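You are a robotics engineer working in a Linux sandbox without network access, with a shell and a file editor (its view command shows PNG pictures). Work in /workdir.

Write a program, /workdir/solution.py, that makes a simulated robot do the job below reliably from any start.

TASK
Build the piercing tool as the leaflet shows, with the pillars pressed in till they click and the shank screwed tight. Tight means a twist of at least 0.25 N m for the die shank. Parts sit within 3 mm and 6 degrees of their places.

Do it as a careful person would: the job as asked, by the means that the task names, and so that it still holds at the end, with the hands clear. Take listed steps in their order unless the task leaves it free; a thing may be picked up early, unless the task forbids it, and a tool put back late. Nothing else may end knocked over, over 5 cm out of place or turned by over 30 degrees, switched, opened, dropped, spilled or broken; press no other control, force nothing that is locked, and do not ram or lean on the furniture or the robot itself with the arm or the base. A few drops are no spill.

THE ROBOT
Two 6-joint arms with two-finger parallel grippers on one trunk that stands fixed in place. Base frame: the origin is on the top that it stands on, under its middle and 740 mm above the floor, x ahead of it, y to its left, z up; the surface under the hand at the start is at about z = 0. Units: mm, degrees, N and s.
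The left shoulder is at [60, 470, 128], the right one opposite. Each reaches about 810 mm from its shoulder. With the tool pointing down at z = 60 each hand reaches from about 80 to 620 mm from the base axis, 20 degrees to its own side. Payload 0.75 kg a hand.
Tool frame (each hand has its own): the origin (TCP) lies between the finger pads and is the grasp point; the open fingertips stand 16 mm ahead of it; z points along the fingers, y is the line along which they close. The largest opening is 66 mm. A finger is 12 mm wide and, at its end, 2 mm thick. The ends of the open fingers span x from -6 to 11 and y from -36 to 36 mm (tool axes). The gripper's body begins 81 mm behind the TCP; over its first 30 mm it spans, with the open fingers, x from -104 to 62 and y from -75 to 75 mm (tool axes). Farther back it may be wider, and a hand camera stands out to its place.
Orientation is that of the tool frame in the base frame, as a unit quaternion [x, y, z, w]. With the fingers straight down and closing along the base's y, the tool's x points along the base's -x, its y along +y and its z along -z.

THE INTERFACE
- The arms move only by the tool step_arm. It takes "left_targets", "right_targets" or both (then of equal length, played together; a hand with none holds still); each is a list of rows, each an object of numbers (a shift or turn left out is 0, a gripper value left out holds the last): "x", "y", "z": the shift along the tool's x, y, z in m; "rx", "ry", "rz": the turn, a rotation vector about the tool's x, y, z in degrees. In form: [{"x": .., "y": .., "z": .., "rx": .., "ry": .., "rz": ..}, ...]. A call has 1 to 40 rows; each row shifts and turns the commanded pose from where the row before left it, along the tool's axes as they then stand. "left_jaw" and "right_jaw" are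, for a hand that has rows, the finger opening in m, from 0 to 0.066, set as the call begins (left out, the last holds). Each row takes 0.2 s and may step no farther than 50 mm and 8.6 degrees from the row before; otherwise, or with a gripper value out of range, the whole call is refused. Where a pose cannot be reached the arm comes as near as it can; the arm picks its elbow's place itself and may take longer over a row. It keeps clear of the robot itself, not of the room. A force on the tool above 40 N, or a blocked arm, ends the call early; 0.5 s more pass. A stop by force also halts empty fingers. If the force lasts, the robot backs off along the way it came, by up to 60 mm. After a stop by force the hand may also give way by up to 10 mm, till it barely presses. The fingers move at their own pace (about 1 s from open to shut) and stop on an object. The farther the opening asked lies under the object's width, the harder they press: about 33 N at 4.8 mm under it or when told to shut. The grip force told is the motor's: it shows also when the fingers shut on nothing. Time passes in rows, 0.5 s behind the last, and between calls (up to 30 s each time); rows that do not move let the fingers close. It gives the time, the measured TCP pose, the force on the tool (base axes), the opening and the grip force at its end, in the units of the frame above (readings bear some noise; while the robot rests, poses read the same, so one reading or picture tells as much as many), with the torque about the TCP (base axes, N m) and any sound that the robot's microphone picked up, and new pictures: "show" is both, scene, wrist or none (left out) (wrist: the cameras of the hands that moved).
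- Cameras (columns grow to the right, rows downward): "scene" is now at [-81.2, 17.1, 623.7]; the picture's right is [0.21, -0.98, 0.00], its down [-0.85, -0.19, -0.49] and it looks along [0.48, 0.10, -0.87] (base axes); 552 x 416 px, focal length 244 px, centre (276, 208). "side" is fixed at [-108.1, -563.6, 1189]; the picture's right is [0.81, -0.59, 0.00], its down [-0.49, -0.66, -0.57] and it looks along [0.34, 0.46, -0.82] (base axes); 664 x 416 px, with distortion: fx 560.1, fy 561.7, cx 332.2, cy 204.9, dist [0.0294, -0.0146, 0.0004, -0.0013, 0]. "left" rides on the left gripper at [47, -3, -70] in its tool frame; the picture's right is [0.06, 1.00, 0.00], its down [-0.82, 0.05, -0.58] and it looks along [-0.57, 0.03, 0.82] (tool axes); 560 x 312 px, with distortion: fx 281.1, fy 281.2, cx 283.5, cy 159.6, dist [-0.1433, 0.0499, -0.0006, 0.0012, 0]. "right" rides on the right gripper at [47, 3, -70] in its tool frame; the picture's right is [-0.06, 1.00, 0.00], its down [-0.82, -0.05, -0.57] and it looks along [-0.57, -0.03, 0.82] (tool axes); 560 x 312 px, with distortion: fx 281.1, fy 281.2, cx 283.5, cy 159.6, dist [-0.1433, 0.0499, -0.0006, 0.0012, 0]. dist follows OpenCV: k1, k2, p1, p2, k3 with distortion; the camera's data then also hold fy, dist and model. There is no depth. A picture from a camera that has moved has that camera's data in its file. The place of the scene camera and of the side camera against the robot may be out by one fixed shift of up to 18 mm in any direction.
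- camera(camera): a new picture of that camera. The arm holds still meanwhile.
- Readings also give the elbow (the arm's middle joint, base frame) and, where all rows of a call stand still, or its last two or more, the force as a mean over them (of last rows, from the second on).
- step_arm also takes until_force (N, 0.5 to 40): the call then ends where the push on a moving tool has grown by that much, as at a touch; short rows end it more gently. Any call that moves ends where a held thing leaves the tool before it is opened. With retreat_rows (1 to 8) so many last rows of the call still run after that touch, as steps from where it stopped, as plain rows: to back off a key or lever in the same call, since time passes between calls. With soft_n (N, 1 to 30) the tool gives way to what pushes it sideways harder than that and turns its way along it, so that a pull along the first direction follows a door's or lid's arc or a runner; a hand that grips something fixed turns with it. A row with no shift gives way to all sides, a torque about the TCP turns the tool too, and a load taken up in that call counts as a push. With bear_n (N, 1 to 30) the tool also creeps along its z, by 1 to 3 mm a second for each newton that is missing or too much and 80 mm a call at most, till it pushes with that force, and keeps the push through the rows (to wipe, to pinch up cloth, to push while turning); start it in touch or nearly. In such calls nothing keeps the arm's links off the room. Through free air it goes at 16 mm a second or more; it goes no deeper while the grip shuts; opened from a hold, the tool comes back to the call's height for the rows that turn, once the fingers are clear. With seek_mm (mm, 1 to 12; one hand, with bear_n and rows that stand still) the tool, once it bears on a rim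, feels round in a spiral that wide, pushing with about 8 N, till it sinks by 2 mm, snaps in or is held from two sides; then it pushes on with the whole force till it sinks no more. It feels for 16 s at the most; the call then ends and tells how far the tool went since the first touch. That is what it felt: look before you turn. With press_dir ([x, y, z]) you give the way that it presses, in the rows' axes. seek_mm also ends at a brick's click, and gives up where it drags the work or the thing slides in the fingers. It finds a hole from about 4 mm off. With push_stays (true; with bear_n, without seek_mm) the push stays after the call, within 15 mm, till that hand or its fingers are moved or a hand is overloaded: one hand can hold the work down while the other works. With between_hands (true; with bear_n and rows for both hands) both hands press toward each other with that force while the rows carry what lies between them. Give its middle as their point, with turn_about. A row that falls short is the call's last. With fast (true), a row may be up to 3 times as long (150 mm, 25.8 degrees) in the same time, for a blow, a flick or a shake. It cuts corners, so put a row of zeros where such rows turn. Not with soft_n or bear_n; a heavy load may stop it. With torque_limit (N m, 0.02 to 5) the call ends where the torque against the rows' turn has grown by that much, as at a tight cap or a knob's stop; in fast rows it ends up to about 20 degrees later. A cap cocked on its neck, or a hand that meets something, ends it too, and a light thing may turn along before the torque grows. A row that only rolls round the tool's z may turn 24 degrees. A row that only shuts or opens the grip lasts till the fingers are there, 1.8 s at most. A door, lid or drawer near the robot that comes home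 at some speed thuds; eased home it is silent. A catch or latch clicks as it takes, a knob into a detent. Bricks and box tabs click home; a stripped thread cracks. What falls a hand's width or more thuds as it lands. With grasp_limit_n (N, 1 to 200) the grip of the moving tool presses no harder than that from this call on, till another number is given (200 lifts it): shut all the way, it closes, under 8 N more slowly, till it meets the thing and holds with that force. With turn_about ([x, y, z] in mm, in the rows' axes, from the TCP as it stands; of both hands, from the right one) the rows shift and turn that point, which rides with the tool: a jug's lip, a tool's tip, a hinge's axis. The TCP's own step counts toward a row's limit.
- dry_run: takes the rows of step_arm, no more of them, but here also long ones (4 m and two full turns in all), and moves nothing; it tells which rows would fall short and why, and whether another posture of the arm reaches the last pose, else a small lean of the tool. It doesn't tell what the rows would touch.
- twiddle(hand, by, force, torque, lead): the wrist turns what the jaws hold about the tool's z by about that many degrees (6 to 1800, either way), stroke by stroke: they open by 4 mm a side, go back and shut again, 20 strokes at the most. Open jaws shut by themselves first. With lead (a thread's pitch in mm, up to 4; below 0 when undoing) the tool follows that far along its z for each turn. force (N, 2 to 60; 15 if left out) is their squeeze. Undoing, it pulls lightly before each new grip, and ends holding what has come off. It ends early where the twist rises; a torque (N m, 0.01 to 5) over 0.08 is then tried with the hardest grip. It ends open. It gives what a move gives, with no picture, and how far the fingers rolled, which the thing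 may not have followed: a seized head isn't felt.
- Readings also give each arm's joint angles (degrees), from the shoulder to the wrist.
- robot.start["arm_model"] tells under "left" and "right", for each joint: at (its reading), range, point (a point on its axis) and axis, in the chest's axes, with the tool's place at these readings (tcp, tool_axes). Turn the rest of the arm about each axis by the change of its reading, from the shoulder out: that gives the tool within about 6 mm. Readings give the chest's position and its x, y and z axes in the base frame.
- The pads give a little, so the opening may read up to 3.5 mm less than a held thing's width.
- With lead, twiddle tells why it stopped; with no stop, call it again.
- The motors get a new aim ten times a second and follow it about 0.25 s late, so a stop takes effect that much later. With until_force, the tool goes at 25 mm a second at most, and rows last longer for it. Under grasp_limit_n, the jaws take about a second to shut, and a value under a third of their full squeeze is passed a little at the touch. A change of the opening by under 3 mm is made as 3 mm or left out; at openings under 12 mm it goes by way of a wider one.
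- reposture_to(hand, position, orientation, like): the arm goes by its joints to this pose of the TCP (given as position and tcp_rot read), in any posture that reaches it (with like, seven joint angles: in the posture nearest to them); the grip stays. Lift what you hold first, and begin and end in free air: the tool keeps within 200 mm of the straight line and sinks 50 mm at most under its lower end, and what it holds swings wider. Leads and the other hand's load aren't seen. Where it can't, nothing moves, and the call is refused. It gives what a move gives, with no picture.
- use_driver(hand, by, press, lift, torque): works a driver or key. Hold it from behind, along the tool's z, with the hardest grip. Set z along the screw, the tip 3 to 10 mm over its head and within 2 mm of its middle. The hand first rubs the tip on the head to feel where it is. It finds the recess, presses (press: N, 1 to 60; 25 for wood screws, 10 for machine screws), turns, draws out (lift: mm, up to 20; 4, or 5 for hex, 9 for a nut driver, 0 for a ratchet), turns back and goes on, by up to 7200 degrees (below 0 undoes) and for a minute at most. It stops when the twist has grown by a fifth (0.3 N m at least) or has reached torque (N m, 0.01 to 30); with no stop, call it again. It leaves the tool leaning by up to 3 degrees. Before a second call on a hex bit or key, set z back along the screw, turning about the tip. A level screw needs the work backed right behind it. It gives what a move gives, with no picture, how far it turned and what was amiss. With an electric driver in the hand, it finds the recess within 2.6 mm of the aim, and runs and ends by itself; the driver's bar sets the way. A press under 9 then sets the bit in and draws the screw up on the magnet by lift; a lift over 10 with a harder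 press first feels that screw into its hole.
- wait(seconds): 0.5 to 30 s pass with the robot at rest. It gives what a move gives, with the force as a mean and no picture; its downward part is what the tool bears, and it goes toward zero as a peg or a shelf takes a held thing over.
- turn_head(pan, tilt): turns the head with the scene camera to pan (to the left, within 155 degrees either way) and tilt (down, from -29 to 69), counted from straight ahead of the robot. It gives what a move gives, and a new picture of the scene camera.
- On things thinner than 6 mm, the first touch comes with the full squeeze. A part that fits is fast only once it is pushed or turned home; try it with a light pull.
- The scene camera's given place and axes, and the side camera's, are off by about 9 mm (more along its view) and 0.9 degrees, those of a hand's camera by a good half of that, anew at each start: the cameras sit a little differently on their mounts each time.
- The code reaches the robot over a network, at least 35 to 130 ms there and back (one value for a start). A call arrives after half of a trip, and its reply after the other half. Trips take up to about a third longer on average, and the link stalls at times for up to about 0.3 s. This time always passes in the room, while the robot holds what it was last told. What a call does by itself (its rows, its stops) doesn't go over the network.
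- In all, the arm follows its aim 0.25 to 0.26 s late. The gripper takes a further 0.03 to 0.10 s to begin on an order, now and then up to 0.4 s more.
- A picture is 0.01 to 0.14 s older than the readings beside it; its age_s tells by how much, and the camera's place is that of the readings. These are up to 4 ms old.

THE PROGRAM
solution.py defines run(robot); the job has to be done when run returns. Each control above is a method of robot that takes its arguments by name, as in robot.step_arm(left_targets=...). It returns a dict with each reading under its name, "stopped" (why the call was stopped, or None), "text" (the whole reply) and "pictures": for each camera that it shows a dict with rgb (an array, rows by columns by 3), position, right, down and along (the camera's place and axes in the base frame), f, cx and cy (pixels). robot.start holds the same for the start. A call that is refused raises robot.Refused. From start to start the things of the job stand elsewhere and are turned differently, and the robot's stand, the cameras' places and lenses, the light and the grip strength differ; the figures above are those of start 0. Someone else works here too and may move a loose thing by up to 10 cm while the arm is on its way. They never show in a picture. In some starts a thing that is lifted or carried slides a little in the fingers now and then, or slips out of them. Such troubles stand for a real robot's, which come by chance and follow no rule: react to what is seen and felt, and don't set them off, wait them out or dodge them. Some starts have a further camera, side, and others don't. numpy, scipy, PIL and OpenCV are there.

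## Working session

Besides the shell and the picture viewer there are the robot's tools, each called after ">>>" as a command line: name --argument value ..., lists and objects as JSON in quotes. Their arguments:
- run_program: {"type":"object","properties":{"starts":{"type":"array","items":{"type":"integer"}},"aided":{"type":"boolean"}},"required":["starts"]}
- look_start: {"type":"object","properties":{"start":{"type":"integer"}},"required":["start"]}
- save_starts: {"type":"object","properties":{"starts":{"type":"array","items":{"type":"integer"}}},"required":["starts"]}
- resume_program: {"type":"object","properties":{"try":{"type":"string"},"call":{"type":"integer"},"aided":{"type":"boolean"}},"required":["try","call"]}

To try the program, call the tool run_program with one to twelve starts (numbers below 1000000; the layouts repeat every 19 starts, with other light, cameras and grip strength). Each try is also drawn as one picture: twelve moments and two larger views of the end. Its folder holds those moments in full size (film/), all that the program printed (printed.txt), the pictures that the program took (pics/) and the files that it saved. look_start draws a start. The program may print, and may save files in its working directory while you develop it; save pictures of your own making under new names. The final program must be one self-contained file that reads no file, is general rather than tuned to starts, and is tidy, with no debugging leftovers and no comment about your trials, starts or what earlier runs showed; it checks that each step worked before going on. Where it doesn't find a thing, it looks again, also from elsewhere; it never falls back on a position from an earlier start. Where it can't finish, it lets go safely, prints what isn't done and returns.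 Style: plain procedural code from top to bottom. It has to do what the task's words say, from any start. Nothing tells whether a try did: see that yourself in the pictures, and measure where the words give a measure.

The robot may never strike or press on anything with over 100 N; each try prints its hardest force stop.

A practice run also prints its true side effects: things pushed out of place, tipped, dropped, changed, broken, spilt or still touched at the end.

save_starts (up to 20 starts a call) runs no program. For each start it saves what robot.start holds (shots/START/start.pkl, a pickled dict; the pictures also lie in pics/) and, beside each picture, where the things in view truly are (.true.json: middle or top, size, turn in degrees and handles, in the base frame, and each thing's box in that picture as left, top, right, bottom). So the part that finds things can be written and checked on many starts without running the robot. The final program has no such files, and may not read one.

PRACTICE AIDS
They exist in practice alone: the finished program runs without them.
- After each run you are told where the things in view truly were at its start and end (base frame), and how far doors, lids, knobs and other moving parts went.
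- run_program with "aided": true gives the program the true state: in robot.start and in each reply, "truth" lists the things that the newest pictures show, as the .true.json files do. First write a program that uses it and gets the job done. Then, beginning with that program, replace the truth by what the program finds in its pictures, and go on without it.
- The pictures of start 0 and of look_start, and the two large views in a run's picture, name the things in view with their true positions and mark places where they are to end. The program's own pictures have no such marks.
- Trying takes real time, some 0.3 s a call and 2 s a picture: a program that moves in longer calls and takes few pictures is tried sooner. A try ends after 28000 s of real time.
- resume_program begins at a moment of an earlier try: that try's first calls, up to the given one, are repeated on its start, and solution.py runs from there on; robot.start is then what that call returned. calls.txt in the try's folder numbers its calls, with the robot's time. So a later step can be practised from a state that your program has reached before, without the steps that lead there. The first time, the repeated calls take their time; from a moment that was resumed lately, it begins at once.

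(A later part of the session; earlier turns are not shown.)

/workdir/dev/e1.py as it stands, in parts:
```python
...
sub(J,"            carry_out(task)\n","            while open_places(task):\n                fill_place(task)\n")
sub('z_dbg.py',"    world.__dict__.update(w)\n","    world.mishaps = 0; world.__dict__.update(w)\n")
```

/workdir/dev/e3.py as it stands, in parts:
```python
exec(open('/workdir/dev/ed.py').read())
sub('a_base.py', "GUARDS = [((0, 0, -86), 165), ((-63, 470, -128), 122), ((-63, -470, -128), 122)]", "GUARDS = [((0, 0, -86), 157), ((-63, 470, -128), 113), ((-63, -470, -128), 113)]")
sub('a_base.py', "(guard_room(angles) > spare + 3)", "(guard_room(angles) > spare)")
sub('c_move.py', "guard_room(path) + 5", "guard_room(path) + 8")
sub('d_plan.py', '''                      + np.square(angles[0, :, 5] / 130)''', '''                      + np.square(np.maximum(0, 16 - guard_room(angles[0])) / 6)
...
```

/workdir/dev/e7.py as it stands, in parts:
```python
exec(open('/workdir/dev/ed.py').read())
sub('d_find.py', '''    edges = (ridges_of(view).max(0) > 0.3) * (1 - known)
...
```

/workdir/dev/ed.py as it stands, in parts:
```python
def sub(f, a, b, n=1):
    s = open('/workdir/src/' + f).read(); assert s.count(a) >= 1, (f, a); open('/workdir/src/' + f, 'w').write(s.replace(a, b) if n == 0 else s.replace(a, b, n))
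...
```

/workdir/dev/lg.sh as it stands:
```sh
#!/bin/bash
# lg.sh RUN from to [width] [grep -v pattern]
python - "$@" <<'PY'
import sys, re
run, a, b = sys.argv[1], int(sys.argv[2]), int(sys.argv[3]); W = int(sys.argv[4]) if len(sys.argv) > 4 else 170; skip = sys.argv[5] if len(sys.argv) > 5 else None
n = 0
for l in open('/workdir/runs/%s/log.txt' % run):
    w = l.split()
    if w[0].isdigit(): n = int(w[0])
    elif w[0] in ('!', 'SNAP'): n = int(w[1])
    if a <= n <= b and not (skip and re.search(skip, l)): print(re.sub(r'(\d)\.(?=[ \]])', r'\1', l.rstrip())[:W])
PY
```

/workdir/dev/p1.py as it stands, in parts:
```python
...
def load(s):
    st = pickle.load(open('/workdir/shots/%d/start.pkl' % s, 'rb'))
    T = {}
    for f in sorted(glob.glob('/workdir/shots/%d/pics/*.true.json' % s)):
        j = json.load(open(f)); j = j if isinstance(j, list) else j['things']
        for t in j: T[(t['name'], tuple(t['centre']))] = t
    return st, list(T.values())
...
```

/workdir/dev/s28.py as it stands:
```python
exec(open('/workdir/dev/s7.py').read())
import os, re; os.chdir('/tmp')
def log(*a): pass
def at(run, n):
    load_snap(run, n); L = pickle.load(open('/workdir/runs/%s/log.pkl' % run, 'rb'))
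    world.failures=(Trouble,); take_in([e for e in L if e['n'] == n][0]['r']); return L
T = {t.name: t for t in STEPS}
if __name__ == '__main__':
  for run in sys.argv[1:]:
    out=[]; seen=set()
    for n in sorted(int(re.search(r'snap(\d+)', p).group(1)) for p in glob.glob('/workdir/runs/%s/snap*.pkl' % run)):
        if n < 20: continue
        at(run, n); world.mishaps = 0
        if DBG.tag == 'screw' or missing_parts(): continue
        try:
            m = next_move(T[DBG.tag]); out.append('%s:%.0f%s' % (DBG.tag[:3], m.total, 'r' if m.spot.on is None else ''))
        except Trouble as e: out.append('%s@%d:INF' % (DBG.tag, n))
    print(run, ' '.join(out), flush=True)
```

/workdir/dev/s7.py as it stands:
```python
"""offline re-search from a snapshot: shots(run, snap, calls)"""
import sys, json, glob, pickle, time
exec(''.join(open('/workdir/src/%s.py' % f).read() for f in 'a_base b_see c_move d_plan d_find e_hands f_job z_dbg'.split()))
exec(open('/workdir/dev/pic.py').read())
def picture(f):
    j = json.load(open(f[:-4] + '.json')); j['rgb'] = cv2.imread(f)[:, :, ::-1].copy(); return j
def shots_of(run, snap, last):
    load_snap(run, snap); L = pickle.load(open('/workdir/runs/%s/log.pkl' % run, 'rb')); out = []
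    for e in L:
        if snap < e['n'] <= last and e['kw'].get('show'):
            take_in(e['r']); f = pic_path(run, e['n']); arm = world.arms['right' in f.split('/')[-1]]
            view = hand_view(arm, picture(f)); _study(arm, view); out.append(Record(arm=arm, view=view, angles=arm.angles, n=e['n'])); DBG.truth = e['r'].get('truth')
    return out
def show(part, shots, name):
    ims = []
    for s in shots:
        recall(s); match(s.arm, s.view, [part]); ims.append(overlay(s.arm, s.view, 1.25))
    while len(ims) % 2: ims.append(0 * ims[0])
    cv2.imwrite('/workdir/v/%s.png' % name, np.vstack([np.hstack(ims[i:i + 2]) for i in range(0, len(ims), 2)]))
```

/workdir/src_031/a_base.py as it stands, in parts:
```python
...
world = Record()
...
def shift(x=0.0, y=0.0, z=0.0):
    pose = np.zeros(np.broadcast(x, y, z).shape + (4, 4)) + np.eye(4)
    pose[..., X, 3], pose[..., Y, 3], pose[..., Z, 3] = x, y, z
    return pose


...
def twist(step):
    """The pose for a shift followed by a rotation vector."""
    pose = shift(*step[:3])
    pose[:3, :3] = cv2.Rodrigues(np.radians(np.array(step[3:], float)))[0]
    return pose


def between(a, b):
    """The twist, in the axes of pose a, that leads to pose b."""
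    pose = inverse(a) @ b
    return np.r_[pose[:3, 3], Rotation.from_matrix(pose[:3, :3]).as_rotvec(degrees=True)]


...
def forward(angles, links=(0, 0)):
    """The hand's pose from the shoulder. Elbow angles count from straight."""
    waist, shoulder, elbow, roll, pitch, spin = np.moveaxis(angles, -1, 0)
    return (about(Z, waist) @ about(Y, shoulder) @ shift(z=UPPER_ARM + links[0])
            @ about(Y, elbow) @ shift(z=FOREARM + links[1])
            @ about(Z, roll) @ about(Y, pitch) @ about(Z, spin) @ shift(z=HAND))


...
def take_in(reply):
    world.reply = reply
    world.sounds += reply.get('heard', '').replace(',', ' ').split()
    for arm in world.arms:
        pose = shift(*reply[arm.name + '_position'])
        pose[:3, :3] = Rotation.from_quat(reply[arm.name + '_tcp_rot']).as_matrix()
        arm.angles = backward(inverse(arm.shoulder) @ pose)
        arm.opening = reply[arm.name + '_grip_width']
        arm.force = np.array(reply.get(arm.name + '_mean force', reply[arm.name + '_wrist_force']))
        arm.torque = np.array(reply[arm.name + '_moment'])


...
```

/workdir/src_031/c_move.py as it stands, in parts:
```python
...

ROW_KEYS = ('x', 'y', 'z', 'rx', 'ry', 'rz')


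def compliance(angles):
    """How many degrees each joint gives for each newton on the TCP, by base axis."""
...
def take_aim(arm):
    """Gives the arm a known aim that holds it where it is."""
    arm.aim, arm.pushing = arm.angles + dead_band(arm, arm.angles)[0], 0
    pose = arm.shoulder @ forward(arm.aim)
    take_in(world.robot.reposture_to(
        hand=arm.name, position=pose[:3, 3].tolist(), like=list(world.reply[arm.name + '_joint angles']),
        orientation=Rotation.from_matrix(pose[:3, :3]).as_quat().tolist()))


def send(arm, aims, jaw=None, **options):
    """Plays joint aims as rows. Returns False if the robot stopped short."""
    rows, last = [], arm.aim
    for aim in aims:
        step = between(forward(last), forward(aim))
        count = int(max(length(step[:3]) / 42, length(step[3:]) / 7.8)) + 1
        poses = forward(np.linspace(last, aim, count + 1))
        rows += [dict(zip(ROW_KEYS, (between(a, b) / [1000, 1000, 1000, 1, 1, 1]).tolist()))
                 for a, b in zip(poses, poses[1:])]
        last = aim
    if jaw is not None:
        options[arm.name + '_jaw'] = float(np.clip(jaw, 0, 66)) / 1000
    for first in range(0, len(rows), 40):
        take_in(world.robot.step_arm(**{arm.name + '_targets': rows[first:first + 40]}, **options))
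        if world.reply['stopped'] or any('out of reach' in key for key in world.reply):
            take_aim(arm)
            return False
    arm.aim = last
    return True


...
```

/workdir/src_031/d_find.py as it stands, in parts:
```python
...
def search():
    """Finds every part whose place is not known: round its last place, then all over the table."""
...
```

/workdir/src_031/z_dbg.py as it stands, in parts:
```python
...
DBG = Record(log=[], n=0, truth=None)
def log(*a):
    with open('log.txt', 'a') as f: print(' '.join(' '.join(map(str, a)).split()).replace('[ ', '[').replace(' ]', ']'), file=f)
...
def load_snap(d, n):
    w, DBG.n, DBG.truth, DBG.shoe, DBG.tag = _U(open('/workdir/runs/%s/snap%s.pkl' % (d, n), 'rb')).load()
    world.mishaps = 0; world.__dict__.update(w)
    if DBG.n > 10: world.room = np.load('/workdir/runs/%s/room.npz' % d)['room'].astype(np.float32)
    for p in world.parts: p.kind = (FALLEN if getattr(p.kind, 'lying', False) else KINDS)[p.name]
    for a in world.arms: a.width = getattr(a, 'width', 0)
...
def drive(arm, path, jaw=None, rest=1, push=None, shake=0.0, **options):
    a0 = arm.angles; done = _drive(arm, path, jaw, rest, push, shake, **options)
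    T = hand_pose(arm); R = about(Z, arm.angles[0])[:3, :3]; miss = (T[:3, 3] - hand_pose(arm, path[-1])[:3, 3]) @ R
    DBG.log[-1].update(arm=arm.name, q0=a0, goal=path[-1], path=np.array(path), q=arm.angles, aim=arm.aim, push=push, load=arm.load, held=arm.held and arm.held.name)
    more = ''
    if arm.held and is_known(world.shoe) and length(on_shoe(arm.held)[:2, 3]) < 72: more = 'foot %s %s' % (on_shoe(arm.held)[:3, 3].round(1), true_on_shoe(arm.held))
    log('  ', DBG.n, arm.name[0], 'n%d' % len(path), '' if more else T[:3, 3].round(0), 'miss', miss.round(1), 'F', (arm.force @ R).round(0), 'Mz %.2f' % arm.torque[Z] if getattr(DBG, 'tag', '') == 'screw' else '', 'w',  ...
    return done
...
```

```bash
cd /workdir; dev/lg.sh 031_start165 893 946 200 | grep -v "guess" | head -70
```

```text
! 893 step_arm {'stopped': 'stopped in row 5 (left hand): the torque grew by the amount asked; the commanded pose is now the measured one'}
894 l n25 miss [0.5 -2.3 -0.7] F [6 -2 3] Mz 0.01 w 44.1 push 1.0 foot [1.1 0.7 89.8] err [1.1 0.3 0.8] z 89 tilt 0/1.0
tighten -40.4 96.95 [0.23 0.15 0.01] [([408.0, 41.0, 110.0], [89.0, 131.0], 0, -12.0)]
895 l n4 miss [-0.7 -1.9 -0.7] F [5 -3 7] Mz 0.07 w 44.1 push 1.0 foot [1.1 0.6 89.8] err [1.1 0.3 0.8] z 89 tilt 0/0.9
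tighten -42.7 98.87 [0.17 0.12 0.07] [([408.0, 41.0, 110.0], [89.0, 131.0], 0, -14.0)]
896 l n3 miss [-0.7 -1.8 -0.7] F [3 -4 5] Mz 0.07 w 44.1 push 1.0 foot [1.2 0.5 89.8] err [1.2 0.2 0.8] z 89 tilt 0/0.9
tighten -44.6 100.99 [0.01 0.06 0.07] [([408.0, 41.0, 110.0], [89.0, 131.0], 0, -16.0)]
897 l n3 miss [-0.9 -1.9 -0.7] F [6 -4 6] Mz 0.07 w 44.1 push 1.0 foot [1.1 0.6 89.8] err [1.1 0.3 0.8] z 89 tilt 0/0.9
tighten -46.5 103.15 [0.2 0.11 0.07] [([408.0, 41.0, 110.0], [89.0, 131.0], 0, -18.0)]
898 l n3 miss [-0.8 -1.8 -0.6] F [-2 -3 0] Mz 0.07 w 44.1 push 1.0 foot [1.1 0.5 89.8] err [1.4 -0.8 0.8] z 89 tilt 0/0.8
tighten -48.4 104.65 [-0.33 -0.03 0.07] [([408.0, 41.0, 110.0], [89.0, 131.0], 0, -19.0)]
899 l n13 miss [-1.1 -1.5 -0.6] F [5 -3 -0] Mz 0.15 w 44.1 push 1.0 foot [1.2 0.3 89.8] err [1.4 -1 0.8] z 89 tilt 0/0.9
tighten -60.0 116.12 [-0.31 -0.03 0.15] [([408.0, 41.0, 110.0], [89.0, 131.0], 0, -31.0)]
901 LOOK l [-0.4 -0.1 0.1 -0 -0.1 0.2] rack:0.51/0.9/0.6 plate:0.87/1.9/0.6 block:0.92/0.5/1.1 bridge:0.72/0.5/1.3 shank:0.74/3.1/0.8 bush:0.87/0.8/1.0 pillar:0.64/1.2/1.8
stroke 0 240.0 h 21.6 20.7 [([408.0, 41.0, 110.0], [89.0, 131.0], 0, -31.0)] [([408.0, 41.0, 86.0], [69.0, 103.0], 0, 74.0)]
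904 l n43 [422 58 105] miss [-2.8 12.4 -2.5] F [6 -0 1] Mz 0.04 w 54.0
905 LOOK l [0.2 -0.2 -0.1 -0.1 0.1 0.2] plate:0.90/1.7/1.0 shank:0.63/1.8/0.7 bush:0.79/0.6/0.6 pillar:0.62/0.7/1.0
906 l n9 [419 53 108] miss [-1 7.6 0.7] F [-6 -0 -1] Mz -0.04 w 54.0
907 l n4 [416 50 106] miss [-1 3.1 -1.7] F [-4 0 -0] Mz -0.02 w 54.0
908 l n3 [415 49 106] miss [-0.4 1.7 -1.8] F [-6 0 -1] Mz 0.01 w 54.0
909 l n2 [415 48 106] miss [0.4 1.4 -1.9] F [-1 -1 -1] Mz 0.00 w 54.0
910 l n2 [414 48 110] miss [-0.7 0.3 3] F [-0 0 -2] Mz 0.01 w 54.0
911 l n8 [414 47 115] miss [1.3 -0.4 4.8] F [1 0 0] Mz -0.05 w 25.5 push 1.0
FORGET shank [413 44 90] [([409.0, 41.0, 110.0], [89.0, 131.0], 0, -31.0)]
TROUBLE the shank is not where it was
913 l n7 [415 48 153] miss [0.1 1 -0.6] F [-7 1 -1] Mz -0.02 w 33.5
SNAP 913 shank
SNAP 913 screw
914 l n4 [417 50 155] miss [0 4 -0.5] F [-5 -0 -1] Mz 0.05 w 65.9
915 LOOK l [-0.1 0.1 -0.2 0 0 -0.3] shoe:1.00/0.9/0.5 plate:0.90/0.7/0.9 shank:0.76/2.6/0.9 bush:0.75/0.4/0.2 pillar:0.67/0.5/0.6
916 l n3 [414 47 156] miss [-0.4 -0.6 -1] F [-7 -0 -2] Mz -0.01 w 60.1
917 LOOK l [0.1 -0.1 -0 0 0 -0] shoe:1.00/0.4/0.6 plate:0.82/0.4/1.0 shank:0.76/0.7/0.6 bush:0.86/0.4/0.2 pillar:0.58/0.5/0.7
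918 l n9 [414 49 112] miss [-1.2 0.7 -1.5] F [7 1 2] Mz 0.03 w 60.1
919 LOOK l [-0.1 0.1 0 -0 -0 0] shoe:0.96/1.0/0.1 plate:0.82/0.9/0.5 shank:0.64/1.3/0.4 bush:0.83/0.5/0.1 pillar:0.64/0.6/0.4
920 l n4 [413 47 102] miss [-0.8 -0.9 -5.4] F [1 0 2] Mz -0.01 w 60.1
921 l n3 [415 47 105] miss [0.1 0.6 -2.5] F [-6 -1 -1] Mz -0.01 w 60.1
922 l n2 [415 46 111] miss [0.9 -0.3 3.9] F [-5 -0 -2] Mz 0.03 w 60.1
923 l n3 [414 48 105] miss [-0.7 -0.1 -1.9] F [7 0 0] Mz 0.01 w 60.1
924 l n2 [414 48 106] miss [-0.3 0.3 -1.4] F [-7 -0 -2] Mz 0.01 w 60.1
925 l n8 [415 48 103] miss [-0 0.6 -2.9] F [-1 -0 4] Mz 0.00 w 44.2 push 1.0
! 927 step_arm {'stopped': 'stopped in row 3 (left hand): the torque grew by the amount asked; the commanded pose is now the measured one'}
928 l n32 miss [-1.9 0.4 -4.2] F [-2 -0 -2] Mz -0.02 w 44.1 push 1.0 foot [0.5 0.3 90.4] err [0.6 0.3 1.4] z 89 tilt 0/0.4
tighten 178.1 -121.33 [0.02 -0.12 -0.02] [([409.0, 41.0, 110.0], [89.0, 131.0], 0, -32.0)]
929 l n4 miss [-0.5 0.9 -4.1] F [-0 -0 -8] Mz 0.22 w 44.1 push 1.0 foot [0.7 0.6 90.5] err [0.8 0.5 1.5] z 89 tilt 0/0.4
tighten 175.8 -119.27 [-0.04 -0.07 0.22] [([409.0, 41.0, 110.0], [89.0, 131.0], 0, -34.0)]
930 l n3 miss [-0.5 1 -4.2] F [2 -1 -6] Mz 0.22 w 44.1 push 1.0 foot [0.8 0.5 90.5] err [0.9 0.4 1.5] z 89 tilt 0/0.6
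tighten 174.7 -118.02 [0.11 -0.09 0.22] [([409.0, 41.0, 110.0], [89.0, 131.0], 0, -35.0)]
931 l n3 miss [-0.5 1 -4.1] F [-3 -0 -12] Mz 0.31 w 44.1 push 1.0 foot [0.8 0.6 90.6] err [0.9 0.4 1.6] z 89 tilt 0/0.6
tighten 173.6 -117.11 [-0.11 -0.11 0.31] [([409.0, 41.0, 110.0], [89.0, 131.0], 0, -36.0)]
932 l n2 miss [-0.5 0.9 -4.2] F [3 -0 -8] Mz 0.33 w 44.1 push 1.0 foot [0.7 0.6 90.5] err [0.9 0.5 1.5] z 89 tilt 0/0.6
tighten 173.0 -116.28 [-0.03 -0.08 0.33] [([409.0, 41.0, 110.0], [89.0, 131.0], 0, -37.0)]
933 l n2 miss [-0.5 1 -4.2] F [-2 1 -10] Mz 0.35 w 44.1 push 1.0 foot [0.7 0.5 90.5] err [0.9 0.4 1.5] z 89 tilt 0/0.6
tighten 172.5 -115.96 [-0.05 -0.15 0.35] [([409.0, 41.0, 110.0], [89.0, 131.0], 0, -38.0)]
934 l n2 miss [-0.5 1 -4.1] F [-2 0 -10] Mz 0.35 w 44.1 push 1.0 foot [0.7 0.5 90.6] err [0.6 1.4 1.6] z 89 tilt 0/0.6
tighten 172.0 -115.7 [-0.05 -0.13 0.35] [([409.0, 41.0, 110.0], [89.0, 131.0], 0, -38.0)]
935 l n2 miss [-0.5 1 -4.1] F [-3 -0 -12] Mz 0.35 w 44.1 push 1.0 foot [0.7 0.6 90.6] err [0.6 1.5 1.6] z 89 tilt 0/0.6
tighten 171.5 -114.88 [-0.05 -0.15 0.35] [([409.0, 41.0, 110.0], [89.0, 131.0], 0, -39.0)]
936 l n2 miss [-0.5 0.9 -4.1] F [-3 -0 -12] Mz 0.36 w 44.1 push 1.0 foot [0.7 0.7 90.6] err [0.6 1.5 1.6] z 89 tilt 0/0.6
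tighten 171.0 -114.74 [-0.01 -0.19 0.36] [([409.0, 41.0, 110.0], [89.0, 131.0], 0, -39.0)]
937 l n2 miss [-0.4 0.9 -4] F [0 -0 -8] Mz 0.39 w 44.1 push 1.0 foot [0.7 0.5 90.6] err [0.6 1.4 1.6] z 89 tilt 0/0.5
tighten 170.5 -114.1 [-0.09 0.01 0.39] [([409.0, 41.0, 110.0], [89.0, 131.0], 0, -39.0)]
938 l n2 miss [-0.5 1 -4] F [-3 0 -12] Mz 0.43 w 44.1 push 1.0 foot [0.8 0.6 90.6] err [0.7 1.5 1.6] z 89 tilt 0/0.5
tighten 170.0 -113.52 [-0.01 -0.14 0.43] [([409.0, 41.0, 110.0], [89.0, 131.0], 0, -40.0)]
940 LOOK l [-0 0.1 0.2 -0 0 0] plate:0.85/0.9/1.1 shank:0.65/3.3/0.9 pillar:0.55/0.7/1.1
stroke 0 9.998564898766006 h 20.9 21.1 [([409.0, 41.0, 110.0], [89.0, 131.0], 0, -40.0)] [([409.0, 41.0, 86.0], [69.0, 103.0], 0, 73.0)]
941 l n8 [416 48 154] miss [0.2 0.9 -1.8] F [-7 -0 -2] Mz -0.05 w 54.0
942 l n17 [357 50 156] miss [-0.5 -0.3 -0.9] F [6 0 1] Mz 0.09 w 65.9
943 LOOK l [-0.2 -0.3 0.5 -0 -0.1 0.1] shoe:1.00/1.1/0.7 rack:1.00/0.6/1.2 plate:0.99/0.5/1.3 block:0.91/0.3/0.8 bridge:0.44/0.3/0.6 shank:0.77/0.7/1.1 bush:0.87/0.3/0.3 pillar:0.69/0.4/0.3
944 l n23 [420 100 157] miss [1 1.1 0.2] F [-3 -0 -1] Mz 0.04 w 65.9
945 LOOK l [-0.4 -0 -0.3 -0.1 -0 -0.2] shoe:1.00/1.0/0.6 rack:0.98/0.4/0.5 plate:0.84/0.8/1.1 shank:0.77/0.6/1.9 bush:0.83/0.3/0.3 bush:0.82/0.5/0.4 pillar:0.70/0.6/0.9 pillar:0.84/0.4/0.2
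```

```bash
cd /workdir; python - <<'E'
import re, glob, numpy as np
for f in sorted(glob.glob('runs/028_start*/log.txt')+glob.glob('runs/03*_start*/log.txt')):
    L=open(f).read().splitlines(); out=[]
    for i,l in enumerate(L):
        if l.startswith('stroke'):
            for k in L[i+1:i+3]:
                m=re.search(r'n(\d+) .*miss \[(\S+) (\S+) (\S+)\]',k)
                if m and int(m.group(1))>15: out.append('%.0f'%np.linalg.norm([float(x) for x in m.groups()[1:]]))
    print(f[5:17],' '.join(out), end=' | ')
print()
E
dev/lg.sh 031_start165 880 892 200 | cut -c1-170; python - <<'E'
import pickle, numpy as np
np.set_printoptions(suppress=True, precision=2, linewidth=200)
L=pickle.load(open('/workdir/runs/031_start165/log.pkl','rb'))
for e in L:
    if 899<=e['n']<=910: print(e['n'], e['call'], len(e['kw'].get('left_targets',[])), e.get('goal'), None if 'q' not in e else e['q']-e['goal'], None if 'q' not in e else e['aim']-e['goal'], e['r']['stopped'])
E
```

```text
028_start131 2 2 1 2 2 6 3 | 028_start132 3 1 2 2 1 3 2 | 028_start133 2 1 0 1 0 4 | 028_start134  | 028_start135 2 3 2 3 4 2 1 | 028_start136 1 1 2 1 0 3 7 | 028_start137 3 1 1 0 1 3 | 028_start138 1 1 1 4 3 3 1 3 | 028_start139 2 1 2 3 1 4 | 028_start140 3 2 1 1 7 2 2 | 028_start141 2 1 1 2 1 5 2 | 028_start142 1 2 0 1 1 1 2 2 2 1 1 1 1 3 | 030_start147 2 0 1 1 1 2 | 030_start148 1 1 1 1 1 3 3 | 030_start149 1 2 1 1 1 1 1 | 030_start150 2 1 2 3 6 1 | 030_start151 1 1 2 2 1 5 3 | 030_start152 1 2 1 2 4 2 | 030_start153 2 1 2 1 4 2 2 | 030_start154  | 030_start155 1 1 1 5 2 3 1 | 030_start156 1 1 1 1 2 7 | 030_start157 1 2 1 1 1 1 2 2 1 | 030_start158 2 2 1 1 1 4 | 031_start159 2 1 2 1 1 2 | 031_start160 2 1 1 1 0 1 | 031_start161 2 1 0 1 1 1 1 1 1 1 1 1 1 1 6 11 | 031_start162 4 1 1 2 2 5 0 |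 031_start163 1 1 2 0 1 2 | 031_start164 1 3 1 2 2 3 2 | 031_start165 1 1 1 2 2 13 1 | 031_start166 1 2 0 2 1 5 | 031_start167 1 2 3 2 1 5 6 | 031_start168 2 2 1 1 1 3 2 | 031_start169 2 2 1 0 1 2 | 031_start170 1 1 1 1 0 6 2 | 
880 l n43 miss [-0.8 -1.9 0.4] F [-1 -0 0] Mz 0.08 w 44.2 push 1.0 foot [0.8 0.1 91] err [0.7 -0.2 1] z 90 tilt 0/0.8
882 LOOK l [-0.5 0.3 0.2 0.1 -0.1 0.1] rack:0.72/0.8/1.7 plate:0.80/1.8/0.9 block:0.84/0.4/0.3 bridge:0.78/0.5/0.7 shank:0.76/2.9/1.0 bush:0.86/0.7/0.2 pillar:0.31/1.1/0.
stroke 0 240.0 h 22.9 21.7 [([409.0, 41.0, 111.0], [90.0, 132.0], 0, -151.0)] [([409.0, 41.0, 86.0], [69.0, 103.0], 0, 74.0)]
884 l n43 [414 47 110] miss [0.6 -0.4 1.5] F [7 0 1] Mz -0.03 w 54.3
885 LOOK l [0.9 -0.1 -0.2 -0 0.1 -0.1] shoe:0.88/1.2/0.4 plate:0.89/1.1/1.1 shank:0.62/1.5/0.9 bush:0.78/0.5/0.4 pillar:0.52/0.6/0.3
886 l n3 [414 48 109] miss [-0.7 0.7 0.6] F [7 -0 1] Mz -0.01 w 54.3
887 l n8 [414 50 108] miss [-0.9 0.8 -0.6] F [-0 -0 0] Mz 0.06 w 44.2 push 1.0
888 l n24 miss [2 -0 -0.1] F [-3 2 1] Mz 0.08 w 44.2 push 1.0 foot [0.6 0.6 90.4] err [0.9 0.5 1.4] z 89 tilt 0/0.9
890 l n32 miss [0.9 -0.9 -0.1] F [8 -1 1] Mz 0.06 w 44.1 push 1.0 foot [1.3 1.1 90.4] err [1.8 -0.1 1.4] z 89 tilt 0/0.9
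tighten 23.3 32.95 [-0.06 -0.16 0.06] [([408.0, 41.0, 110.0], [89.0, 131.0], 0, 52.0)]
891 l n32 miss [0.5 -1.6 -0.4] F [7 -1 1] Mz 0.06 w 44.1 push 1.0 foot [1.2 0.9 90.1] err [1.3 0.4 1.1] z 89 tilt 0/1.2
tighten -6.7 62.79 [-0.18 -0.11 0.06] [([408.0, 41.0, 110.0], [89.0, 131.0], 0, 22.0)]
892 l n32 miss [-0.4 -2 -0.5] F [2 -1 0] Mz 0.03 w 44.1 push 1.0 foot [1.2 0.7 90] err [1.1 0.3 1] z 89 tilt 0/1.3
tighten -36.7 92.67 [-0.3 -0.13 0.03] [([408.0, 41.0, 110.0], [89.0, 131.0], 0, -8.0)]
899 step_arm 14 [-49.98  55.21  33.47  -2.99  91.97 116.37] [-0.19 -0.68  1.36  0.09 -0.95 -0.24] [ 0.97 -2.55  1.36  0.66 -0.88  0.5 ] None
900 step_arm 4 None None None None
901 step_arm 1 None None None None
902 step_arm 40 None None None None
903 step_arm 15 None None None None
904 reposture_to 0 [ -49.22   54.96   33.89   -3.21   91.6  -123.11] [ 1.02 -1.04  2.39  0.72 -1.37  0.59] [ 1.27 -3.03  2.52  1.04 -1.51  0.8 ] None
905 step_arm 1 None None None None
906 step_arm 10 [ -49.42   54.76   34.37   -2.66   91.25 -123.75] [ 0.57 -0.77  1.3   0.6  -0.88 -0.  ] [ 0.27 -1.25  0.14  0.49 -0.67 -0.09] None
907 step_arm 5 [ -49.42   54.76   34.37   -2.66   91.25 -123.75] [ 0.22 -0.09  0.5   0.29 -0.18 -0.12] [-0.1  -0.82 -0.23  0.21 -0.36 -0.08] None
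908 step_arm 4 [ -49.42   54.79   34.32   -2.67   91.29 -123.75] [ 0.15 -0.04  0.4   0.06 -0.27 -0.19] [-0.2  -0.78 -0.4   0.11 -0.3   0.28] None
909 step_arm 3 [ -49.41   54.83   34.23   -2.7    91.37 -123.74] [ 0.11  0.06  0.25  0.09 -0.35  0.25] [-0.25 -0.77 -0.5   0.1  -0.24  0.5 ] None
910 step_arm 3 [ -49.42   54.76   34.36   -2.66   91.25 -123.61] [-0.02 -0.22 -0.16  0.16  0.39  0.04] [-0.28 -2.72 -0.56  0.08 -0.18  0.02] None
```

```bash
cd /workdir; cat > dev/s35.py <<'E'
exec(open('/workdir/dev/s28.py').read().split("if __name__")[0])
for run in sys.argv[1:]:
    print(run)
    ns = sorted(int(re.search(r'snap(\d+)', p).group(1)) for p in glob.glob('/workdir/runs/%s/snap*.pkl' % run))
    L = pickle.load(open('/workdir/runs/%s/log.pkl' % run, 'rb'))
    print([(e['n'], e['kw']['hand'][0]) for e in L if e['call'] == 'reposture_to'])
    for n in ns[::2] + ns[-1:]:
        load_snap(run, n); print(n, DBG.tag[:4], *[a.play[:, 0].round(1) for a in world.arms])
E
python dev/s35.py 031_start165 031_start161 031_start160
```

```text
031_start165
[(1, 'l'), (2, 'r'), (661, 'r'), (689, 'r'), (894, 'l'), (904, 'l'), (928, 'l')]
4 dowe [0.1 0.2 0.  0.1 0.  0. ] [-0.2  0.1 -0.1  0.  -0.1 -0.3]
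109 bloc [ 0.1 -0.1 -0.  -0.1 -0.  -0.1] [ 0.  -0.5  0.8 -0.1 -0.7  0.1]
167 butt [ 0.1 -0.2  0.1  0.2  0.  -0. ] [-0.1 -0.4  0.6 -0.1 -0.5  0.1]
257 butt [-0.1  0.1  0.1  0.1 -0.3  0.1] [-0.  -0.3  0.3 -0.1 -0.3  0.1]
323 pill [ 0.1  0.  -0.   0.1 -0.2  0.1] [-0.1 -0.3  0.4  0.  -0.2  0.1]
388 pill [-0.1  0.1 -0.   0.  -0.2  0.1] [ 0.1  0.1 -0.1  0.1 -0.1 -0. ]
471 spri [-0.1  0.1 -0.4  0.3  0.1  0. ] [ 0.3 -0.1  0.1  0.  -0.1  0. ]
530 bush [ 0.1 -0.3  0.3  0.2 -0.5  0.1] [ 0.1 -0.1  0.1  0.1 -0.2  0.2]
590 plat [ 0.   0.1 -0.4  0.  -0.   0.3] [ 0.2 -0.   0.1  0.1 -0.1  0.3]
661 punc [ 0.1  0.  -0.2  0.2  0.1  0.1] [ 0.1  0.   0.4  0.1 -0.5  0.2]
733 punc [ 0.3 -0.2 -0.3  0.5  0.2 -0.3] [-0.1 -0.2 -0.   0.2  0.1 -0.1]
800 shan [ 0.2 -0.4 -0.2  0.4  0.  -0.3] [-0.1 -0.5  0.5  0.1 -0.3 -0.2]
913 scre [ 0.2 -0.6  0.8  0.2 -0.5  0.1] [-0.3 -0.   0.   0.1 -0.1 -0.3]
913 scre [ 0.2 -0.6  0.8  0.2 -0.5  0.1] [-0.3 -0.   0.   0.1 -0.1 -0.3]
031_start161
[(1, 'l'), (2, 'r'), (1164, 'r'), (1170, 'r'), (1176, 'r'), (1188, 'r'), (1190, 'r'), (1192, 'r'), (1194, 'r'), (1196, 'r'), (1200, 'r'), (1206, 'r'), (1212, 'r'), (1222, 'r'), (1225, 'r'), (1227, 'r'), (1229, 'r'), (1231, 'r'), (1233, 'r'), (1237, 'r'), (1243, 'r'), (1264, 'r'), (1268, 'r')]
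4 dowe [ 0.1 -0.1  0.1  0.  -0.1  0.1] [-0.1  0.1 -0.1  0.   0.1  0. ]
105 bloc [-0.1 -0.1 -0.1  0.1  0.1 -0. ] [-0.1 -0.3 -0.1 -0.  -0.1 -0. ]
137 bloc [ 0.1 -0.1 -0.1  0.   0.1  0. ] [-0.1  0.1 -0.1  0.  -0.  -0. ]
198 butt [ 0.2 -0.2  0.1 -0.2  0.   0.1] [-0.1 -0.3  0.4  0.3 -0.3 -0.2]
265 brid [ 0.2 -0.2  0.1 -0.2  0.   0.1] [ 0.  -0.4  0.7  0.  -0.5 -0. ]
344 pill [-0.1  0.  -0.2  0.   0.1 -0.1] [-0.2 -0.3  0.5  0.3 -0.5 -0.2]
426 spri [-0.   0.  -0.2  0.   0.1 -0.2] [-0.7 -0.2  0.9  0.3 -0.7 -0.5]
492 bush [ 0.1  0.1 -0.5 -0.1  0.2 -0.1] [-0.1 -0.8  1.2  0.5 -1.  -0.4]
551 plat [ 0.1  0.1 -0.6 -0.1  0.2 -0.2] [-0.4 -0.1  0.7  0.1 -0.7 -0.4]
719 punc [-0.  -0.  -0.5 -0.2  0.4 -0.3] [-0.1 -0.1  0.9  0.1 -0.9 -0.5]
1002 shan [ 0.  -0.  -0.3 -0.1  0.2 -0.3] [-0.3 -0.6  1.7  0.1 -1.7 -0.5]
1031 scre [ 0.   0.2 -0.8 -0.   0.5 -0.2] [-0.8 -0.1  1.4  0.1 -1.6 -0.8]
031_start160
[(1, 'l'), (2, 'r'), (675, 'l'), (696, 'l')]
4 dowe [ 0.1 -0.1  0.1 -0.1  0.  -0.1] [-0.1 -0.   0.1  0.  -0.1 -0.2]
120 bloc [-0.1 -0.3 -0.  -0.  -0.  -0.1] [-0.1 -0.1 -0.2  0.1  0.1 -0.1]
178 butt [-0.1 -0.2 -0.3  0.1  0.2 -0. ] [-0.1 -0.1 -0.2  0.1  0.1 -0.1]
233 pill [-0.1 -0.2 -0.4 -0.   0.3 -0. ] [-0.1 -0.1 -0.2  0.1  0.1 -0.1]
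301 pill [-0.5 -0.  -0.6  0.   0.5 -0.4] [-0.1 -0.4  0.2  0.1 -0.1 -0. ]
376 spri [-0.4 -0.2 -0.4  0.   0.3 -0.3] [ 0.1 -0.1  0.1 -0.  -0.1  0.1]
443 bush [-0.4  0.2 -1.   0.1  0.4 -0.4] [ 0.1 -0.1  0.1 -0.  -0.1  0.1]
522 punc [-0.1  0.1 -0.8  0.1  0.6 -0.2] [-0.  -0.1  0.1 -0.  -0.  -0.1]
587 shan [-0.3 -0.  -0.8  0.1  0.5 -0.3] [ 0.1 -0.4  0.1 -0.1 -0.2  0. ]
616 scre [-0.1  0.2 -1.1  0.2  0.7 -0.2] [ 0.2 -0.2 -0.  -0.  -0.1  0. ]
```

```bash
cd /workdir; sed -n '1,4p;600,603p' runs/031_start161/calls.txt | cut -c1-300; cat > dev/s36.py <<'E'
exec(open('/workdir/dev/s28.py').read().split("if __name__")[0])
for run, name in (('031_start161', 'right'), ('031_start160', 'left')):
    L = pickle.load(open('/workdir/runs/%s/log.pkl' % run, 'rb'))
    ns = sorted(int(re.search(r'snap(\d+)', p).group(1)) for p in glob.glob('/workdir/runs/%s/snap*.pkl' % run))
    H = {'r4': lambda v: np.r_[v[:3].round(4), v[3:]], 'r4,2': lambda v: np.r_[v[:3].round(4), v[3:].round(2)], 'r4,1': lambda v: np.r_[v[:3].round(4), v[3:].round(1)], 'r3': lambda v: np.r_[v[:3].round(3), v[3:]], 'ex': lambda v: v}
    P = None
    for e in L:
        if e['call'] == 'reposture_to' and e['kw']['hand'] == name:
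            T0 = shift(*e['kw']['position']); T0[:3, :3] = Rotation.from_quat(e['kw']['orientation']).as_matrix(); P = {k: T0.copy() for k in H}
        for row in e['kw'].get(name + '_targets', []):
            v = np.array([row[k] for k in ROW_KEYS])
            for k, h in H.items(): P[k] = P[k] @ twist(h(v) * [1000, 1000, 1000, 1, 1, 1])
        if e['n'] in ns[2::3] + ns[-1:]:
            load_snap(run, e['n']); arm = [a for a in world.arms if a.name == name][0]
            seen = forward(arm.aim - arm.play[:, 0])[:3, 3] - forward(arm.aim)[:3, 3]
            print(e['n'], seen.round(1), *[(k, (P[k][:3, 3] - P['ex'][:3, 3]).round(1)) for k in H if k != 'ex'], (P['ex'][:3, 3] - (arm.shoulder @ forward(arm.aim))[:3, 3]).round(2))
E
python dev/s36.py | sed 's/array//g'
```

```text
1 1.1 s reposture_to
2 2.0 s reposture_to
3 6.2 s step_arm
4 9.7 s step_arm
600 1293.2 s step_arm
601 1296.0 s step_arm
602 1297.6 s step_arm
603 1298.3 s step_arm
105 [-1.1 -0.2 -2.9] ('r4', ([-0.5,  0.1, -0.7])) ('r4,2', ([-0.6,  0.1, -0.6])) ('r4,1', ([-3.4, -0.4,  0.4])) ('r3', ([-0.5,  1.8, -2.1])) [-0. -0. -0.]
142 [-0.7 -0.3 -2.5] ('r4', ([-0.1,  0.5, -0.8])) ('r4,2', ([-0.1,  0.4, -0.5])) ('r4,1', ([-2. , -1.2,  1.1])) ('r3', ([-0.2,  0.8, -0.7])) [-0. -0. -0.]
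265 [ 0.9  0.8 -0.1] ('r4', ([ 1.2,  0.7, -0.6])) ('r4,2', ([ 1.3,  0.5, -0.4])) ('r4,1', ([-2.1, -0.8,  3.1])) ('r3', ([ -2.6,  -3.6, -15.6])) [-0. -0. -0.]
390 [-0.3  1.3  2.2] ('r4', ([0.3, 2.1, 0.5])) ('r4,2', ([0.3, 1.8, 0.8])) ('r4,1', ([-0.5,  1.7,  6.1])) ('r3', ([ -4. , -11.8, -22.7])) [-0. -0. -0.]
492 [ 0.6  0.  -0.9] ('r4', ([0.4, 2. , 1.2])) ('r4,2', ([0.4, 1.5, 1.5])) ('r4,1', ([-1. ,  5.5,  9.2])) ('r3', ([ -8.7, -15.3, -26.2])) [-0. -0. -0.]
569 [-0.4  1.5  2.8] ('r4', ([0.6, 1.7, 1.5])) ('r4,2', ([-0.3,  2. ,  3. ])) ('r4,1', ([ 1.5, -0.4, -3.6])) ('r3', ([ -6.4, -15.6, -26.7])) [-0. -0. -0.]
1002 [-0.8  2.4  3.6] ('r4', ([-0.2,  1.9,  3.9])) ('r4,2', ([-0.7,  1.8,  4.6])) ('r4,1', ([2.7, 5.2, 7.4])) ('r3', ([ -3. , -28.8, -42. ])) [-0.  0. -0.]
1031 [-1.5  3.   6.7] ('r4', ([-0.1,  2. ,  3.9])) ('r4,2', ([-1.9,  2.7,  6.2])) ('r4,1', ([11.4, -0.5, -5.8])) ('r3', ([ -3.7, -29.4, -42.4])) [-0.  0. -0.]
120 [-0.1  0.8 -2.2] ('r4', ([ 0.6,  0.4, -0.4])) ('r4,2', ([ 0.5,  0.3, -0.5])) ('r4,1', ([-1.5,  1. , -0.4])) ('r3', ([ 5.1,  7.7, -2.5])) [-0.  0. -0.]
206 [ 0.  1. -3.] ('r4', ([ 0.4,  0.8, -1.6])) ('r4,2', ([ 0.1,  0.8, -1.8])) ('r4,1', ([-0.4,  2. , -1.2])) ('r3', ([ 10.8,   2.7, -10.6])) [ 0.  0. -0.]
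301 [ 0.3  2.2 -3.1] ('r4', ([ 1.2,  1.5, -1.4])) ('r4,2', ([ 0.6,  1.7, -2.1])) ('r4,1', ([-1.5,  2.5,  0.7])) ('r3', ([  5.6,   7. , -14.1])) [-0.  0. -0.]
412 [ 0.3  2.3 -2.9] ('r4', ([ 1.1,  1.3, -0.5])) ('r4,2', ([ 0.7,  1.2, -0.7])) ('r4,1', ([2.7, 3.4, 0.4])) ('r3', ([  9.9,   5.3, -36. ])) [ 0.  0. -0.]
522 [-0.9  1.5 -3.3] ('r4', ([-0.2,  1.2, -1.5])) ('r4,2', ([-0.8,  1.3, -2. ])) ('r4,1', ([-1.7,  2.9, -0.4])) ('r3', ([ 12.4,  14.3, -36.8])) [ 0.  0. -0.]
616 [-1.5  1.6 -4.7] ('r4', ([-0.9,  0.5, -1.3])) ('r4,2', ([-1.5,  0.7, -1.7])) ('r4,1', ([-3.8,  1.9, -2.2])) ('r3', ([ 11.1,  14.9, -44.1])) [-0.  0. -0.]
```

```bash
cd /workdir; grep -n "\.force\|arm.aim" src/[a-f]_*.py | cut -c1-140; python - <<'E'
exec(open('dev/ed.py').read())
sub('c_move.py', '''ROW_KEYS = ('x', 'y', 'z', 'rx', 'ry', 'rz')
''', '''ROW_KEYS = ('x', 'y', 'z', 'rx', 'ry', 'rz')
ROW_UNITS = np.repeat([1000, 1], 3)
ROW_GRAIN = np.repeat([0.1, 0.01], 3)   # the robot rounds each row to this
''')
sub('c_move.py', '''    pose = arm.shoulder @ forward(arm.aim)
    take_in(''', '''    arm.commanded = forward(arm.aim)
    pose = arm.shoulder @ arm.commanded
    take_in(''')
sub('c_move.py', '''    """Plays joint aims as rows. Returns False if the robot stopped short."""
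    rows, last = [], arm.aim
''', '''    """Plays joint aims as rows, each making up for the rounding of the last. False if it stopped short."""
    rows, last, commanded = [], arm.aim, arm.commanded
''')
sub('c_move.py', '''        poses = forward(np.linspace(last, aim, count + 1))
        rows += [dict(zip(ROW_KEYS, (between(a, b) / [1000, 1000, 1000, 1, 1, 1]).tolist()))
                 for a, b in zip(poses, poses[1:])]
''', '''        for pose in forward(np.linspace(last, aim, count + 1)[1:]):
            row = np.round(between(commanded, pose) / ROW_GRAIN) * ROW_GRAIN
            rows.append(dict(zip(ROW_KEYS, (row / ROW_UNITS).tolist())))
            commanded = commanded @ twist(row)
''')
sub('c_move.py', '''    arm.aim = last
    return True''', '''    arm.aim, arm.commanded = last, commanded
    return True''')
sub('a_base.py', '''        arm.force = np.array(reply.get(arm.name + '_mean force', reply[arm.name + '_wrist_force']))
''', '')
sub('z_dbg.py', '''(arm.force @ R)''', '''(np.array(world.reply.get(arm.name + '_mean force', world.reply[arm.name + '_wrist_force'])) @ R)''')
E
dev/build.sh a_base b_see c_move d_plan d_find e_hands f_job z_dbg t1; cp -r src src_032
```

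```text
src/a_base.py:303:        arm.force = np.array(reply.get(arm.name + '_mean force', reply[arm.name + '_wrist_force']))
src/b_see.py:351:    send(arm, [arm.aim], show='wrist')
src/c_move.py:38:    arm.aim, arm.pushing = arm.angles + dead_band(arm, arm.angles)[0], 0
src/c_move.py:39:    pose = arm.shoulder @ forward(arm.aim)
src/c_move.py:47:    rows, last = [], arm.aim
src/c_move.py:62:    arm.aim = last
src/c_move.py:73:    sides = np.clip((arm.aim - arm.angles - middle - arm.pushing) / half, -1, 1)
```

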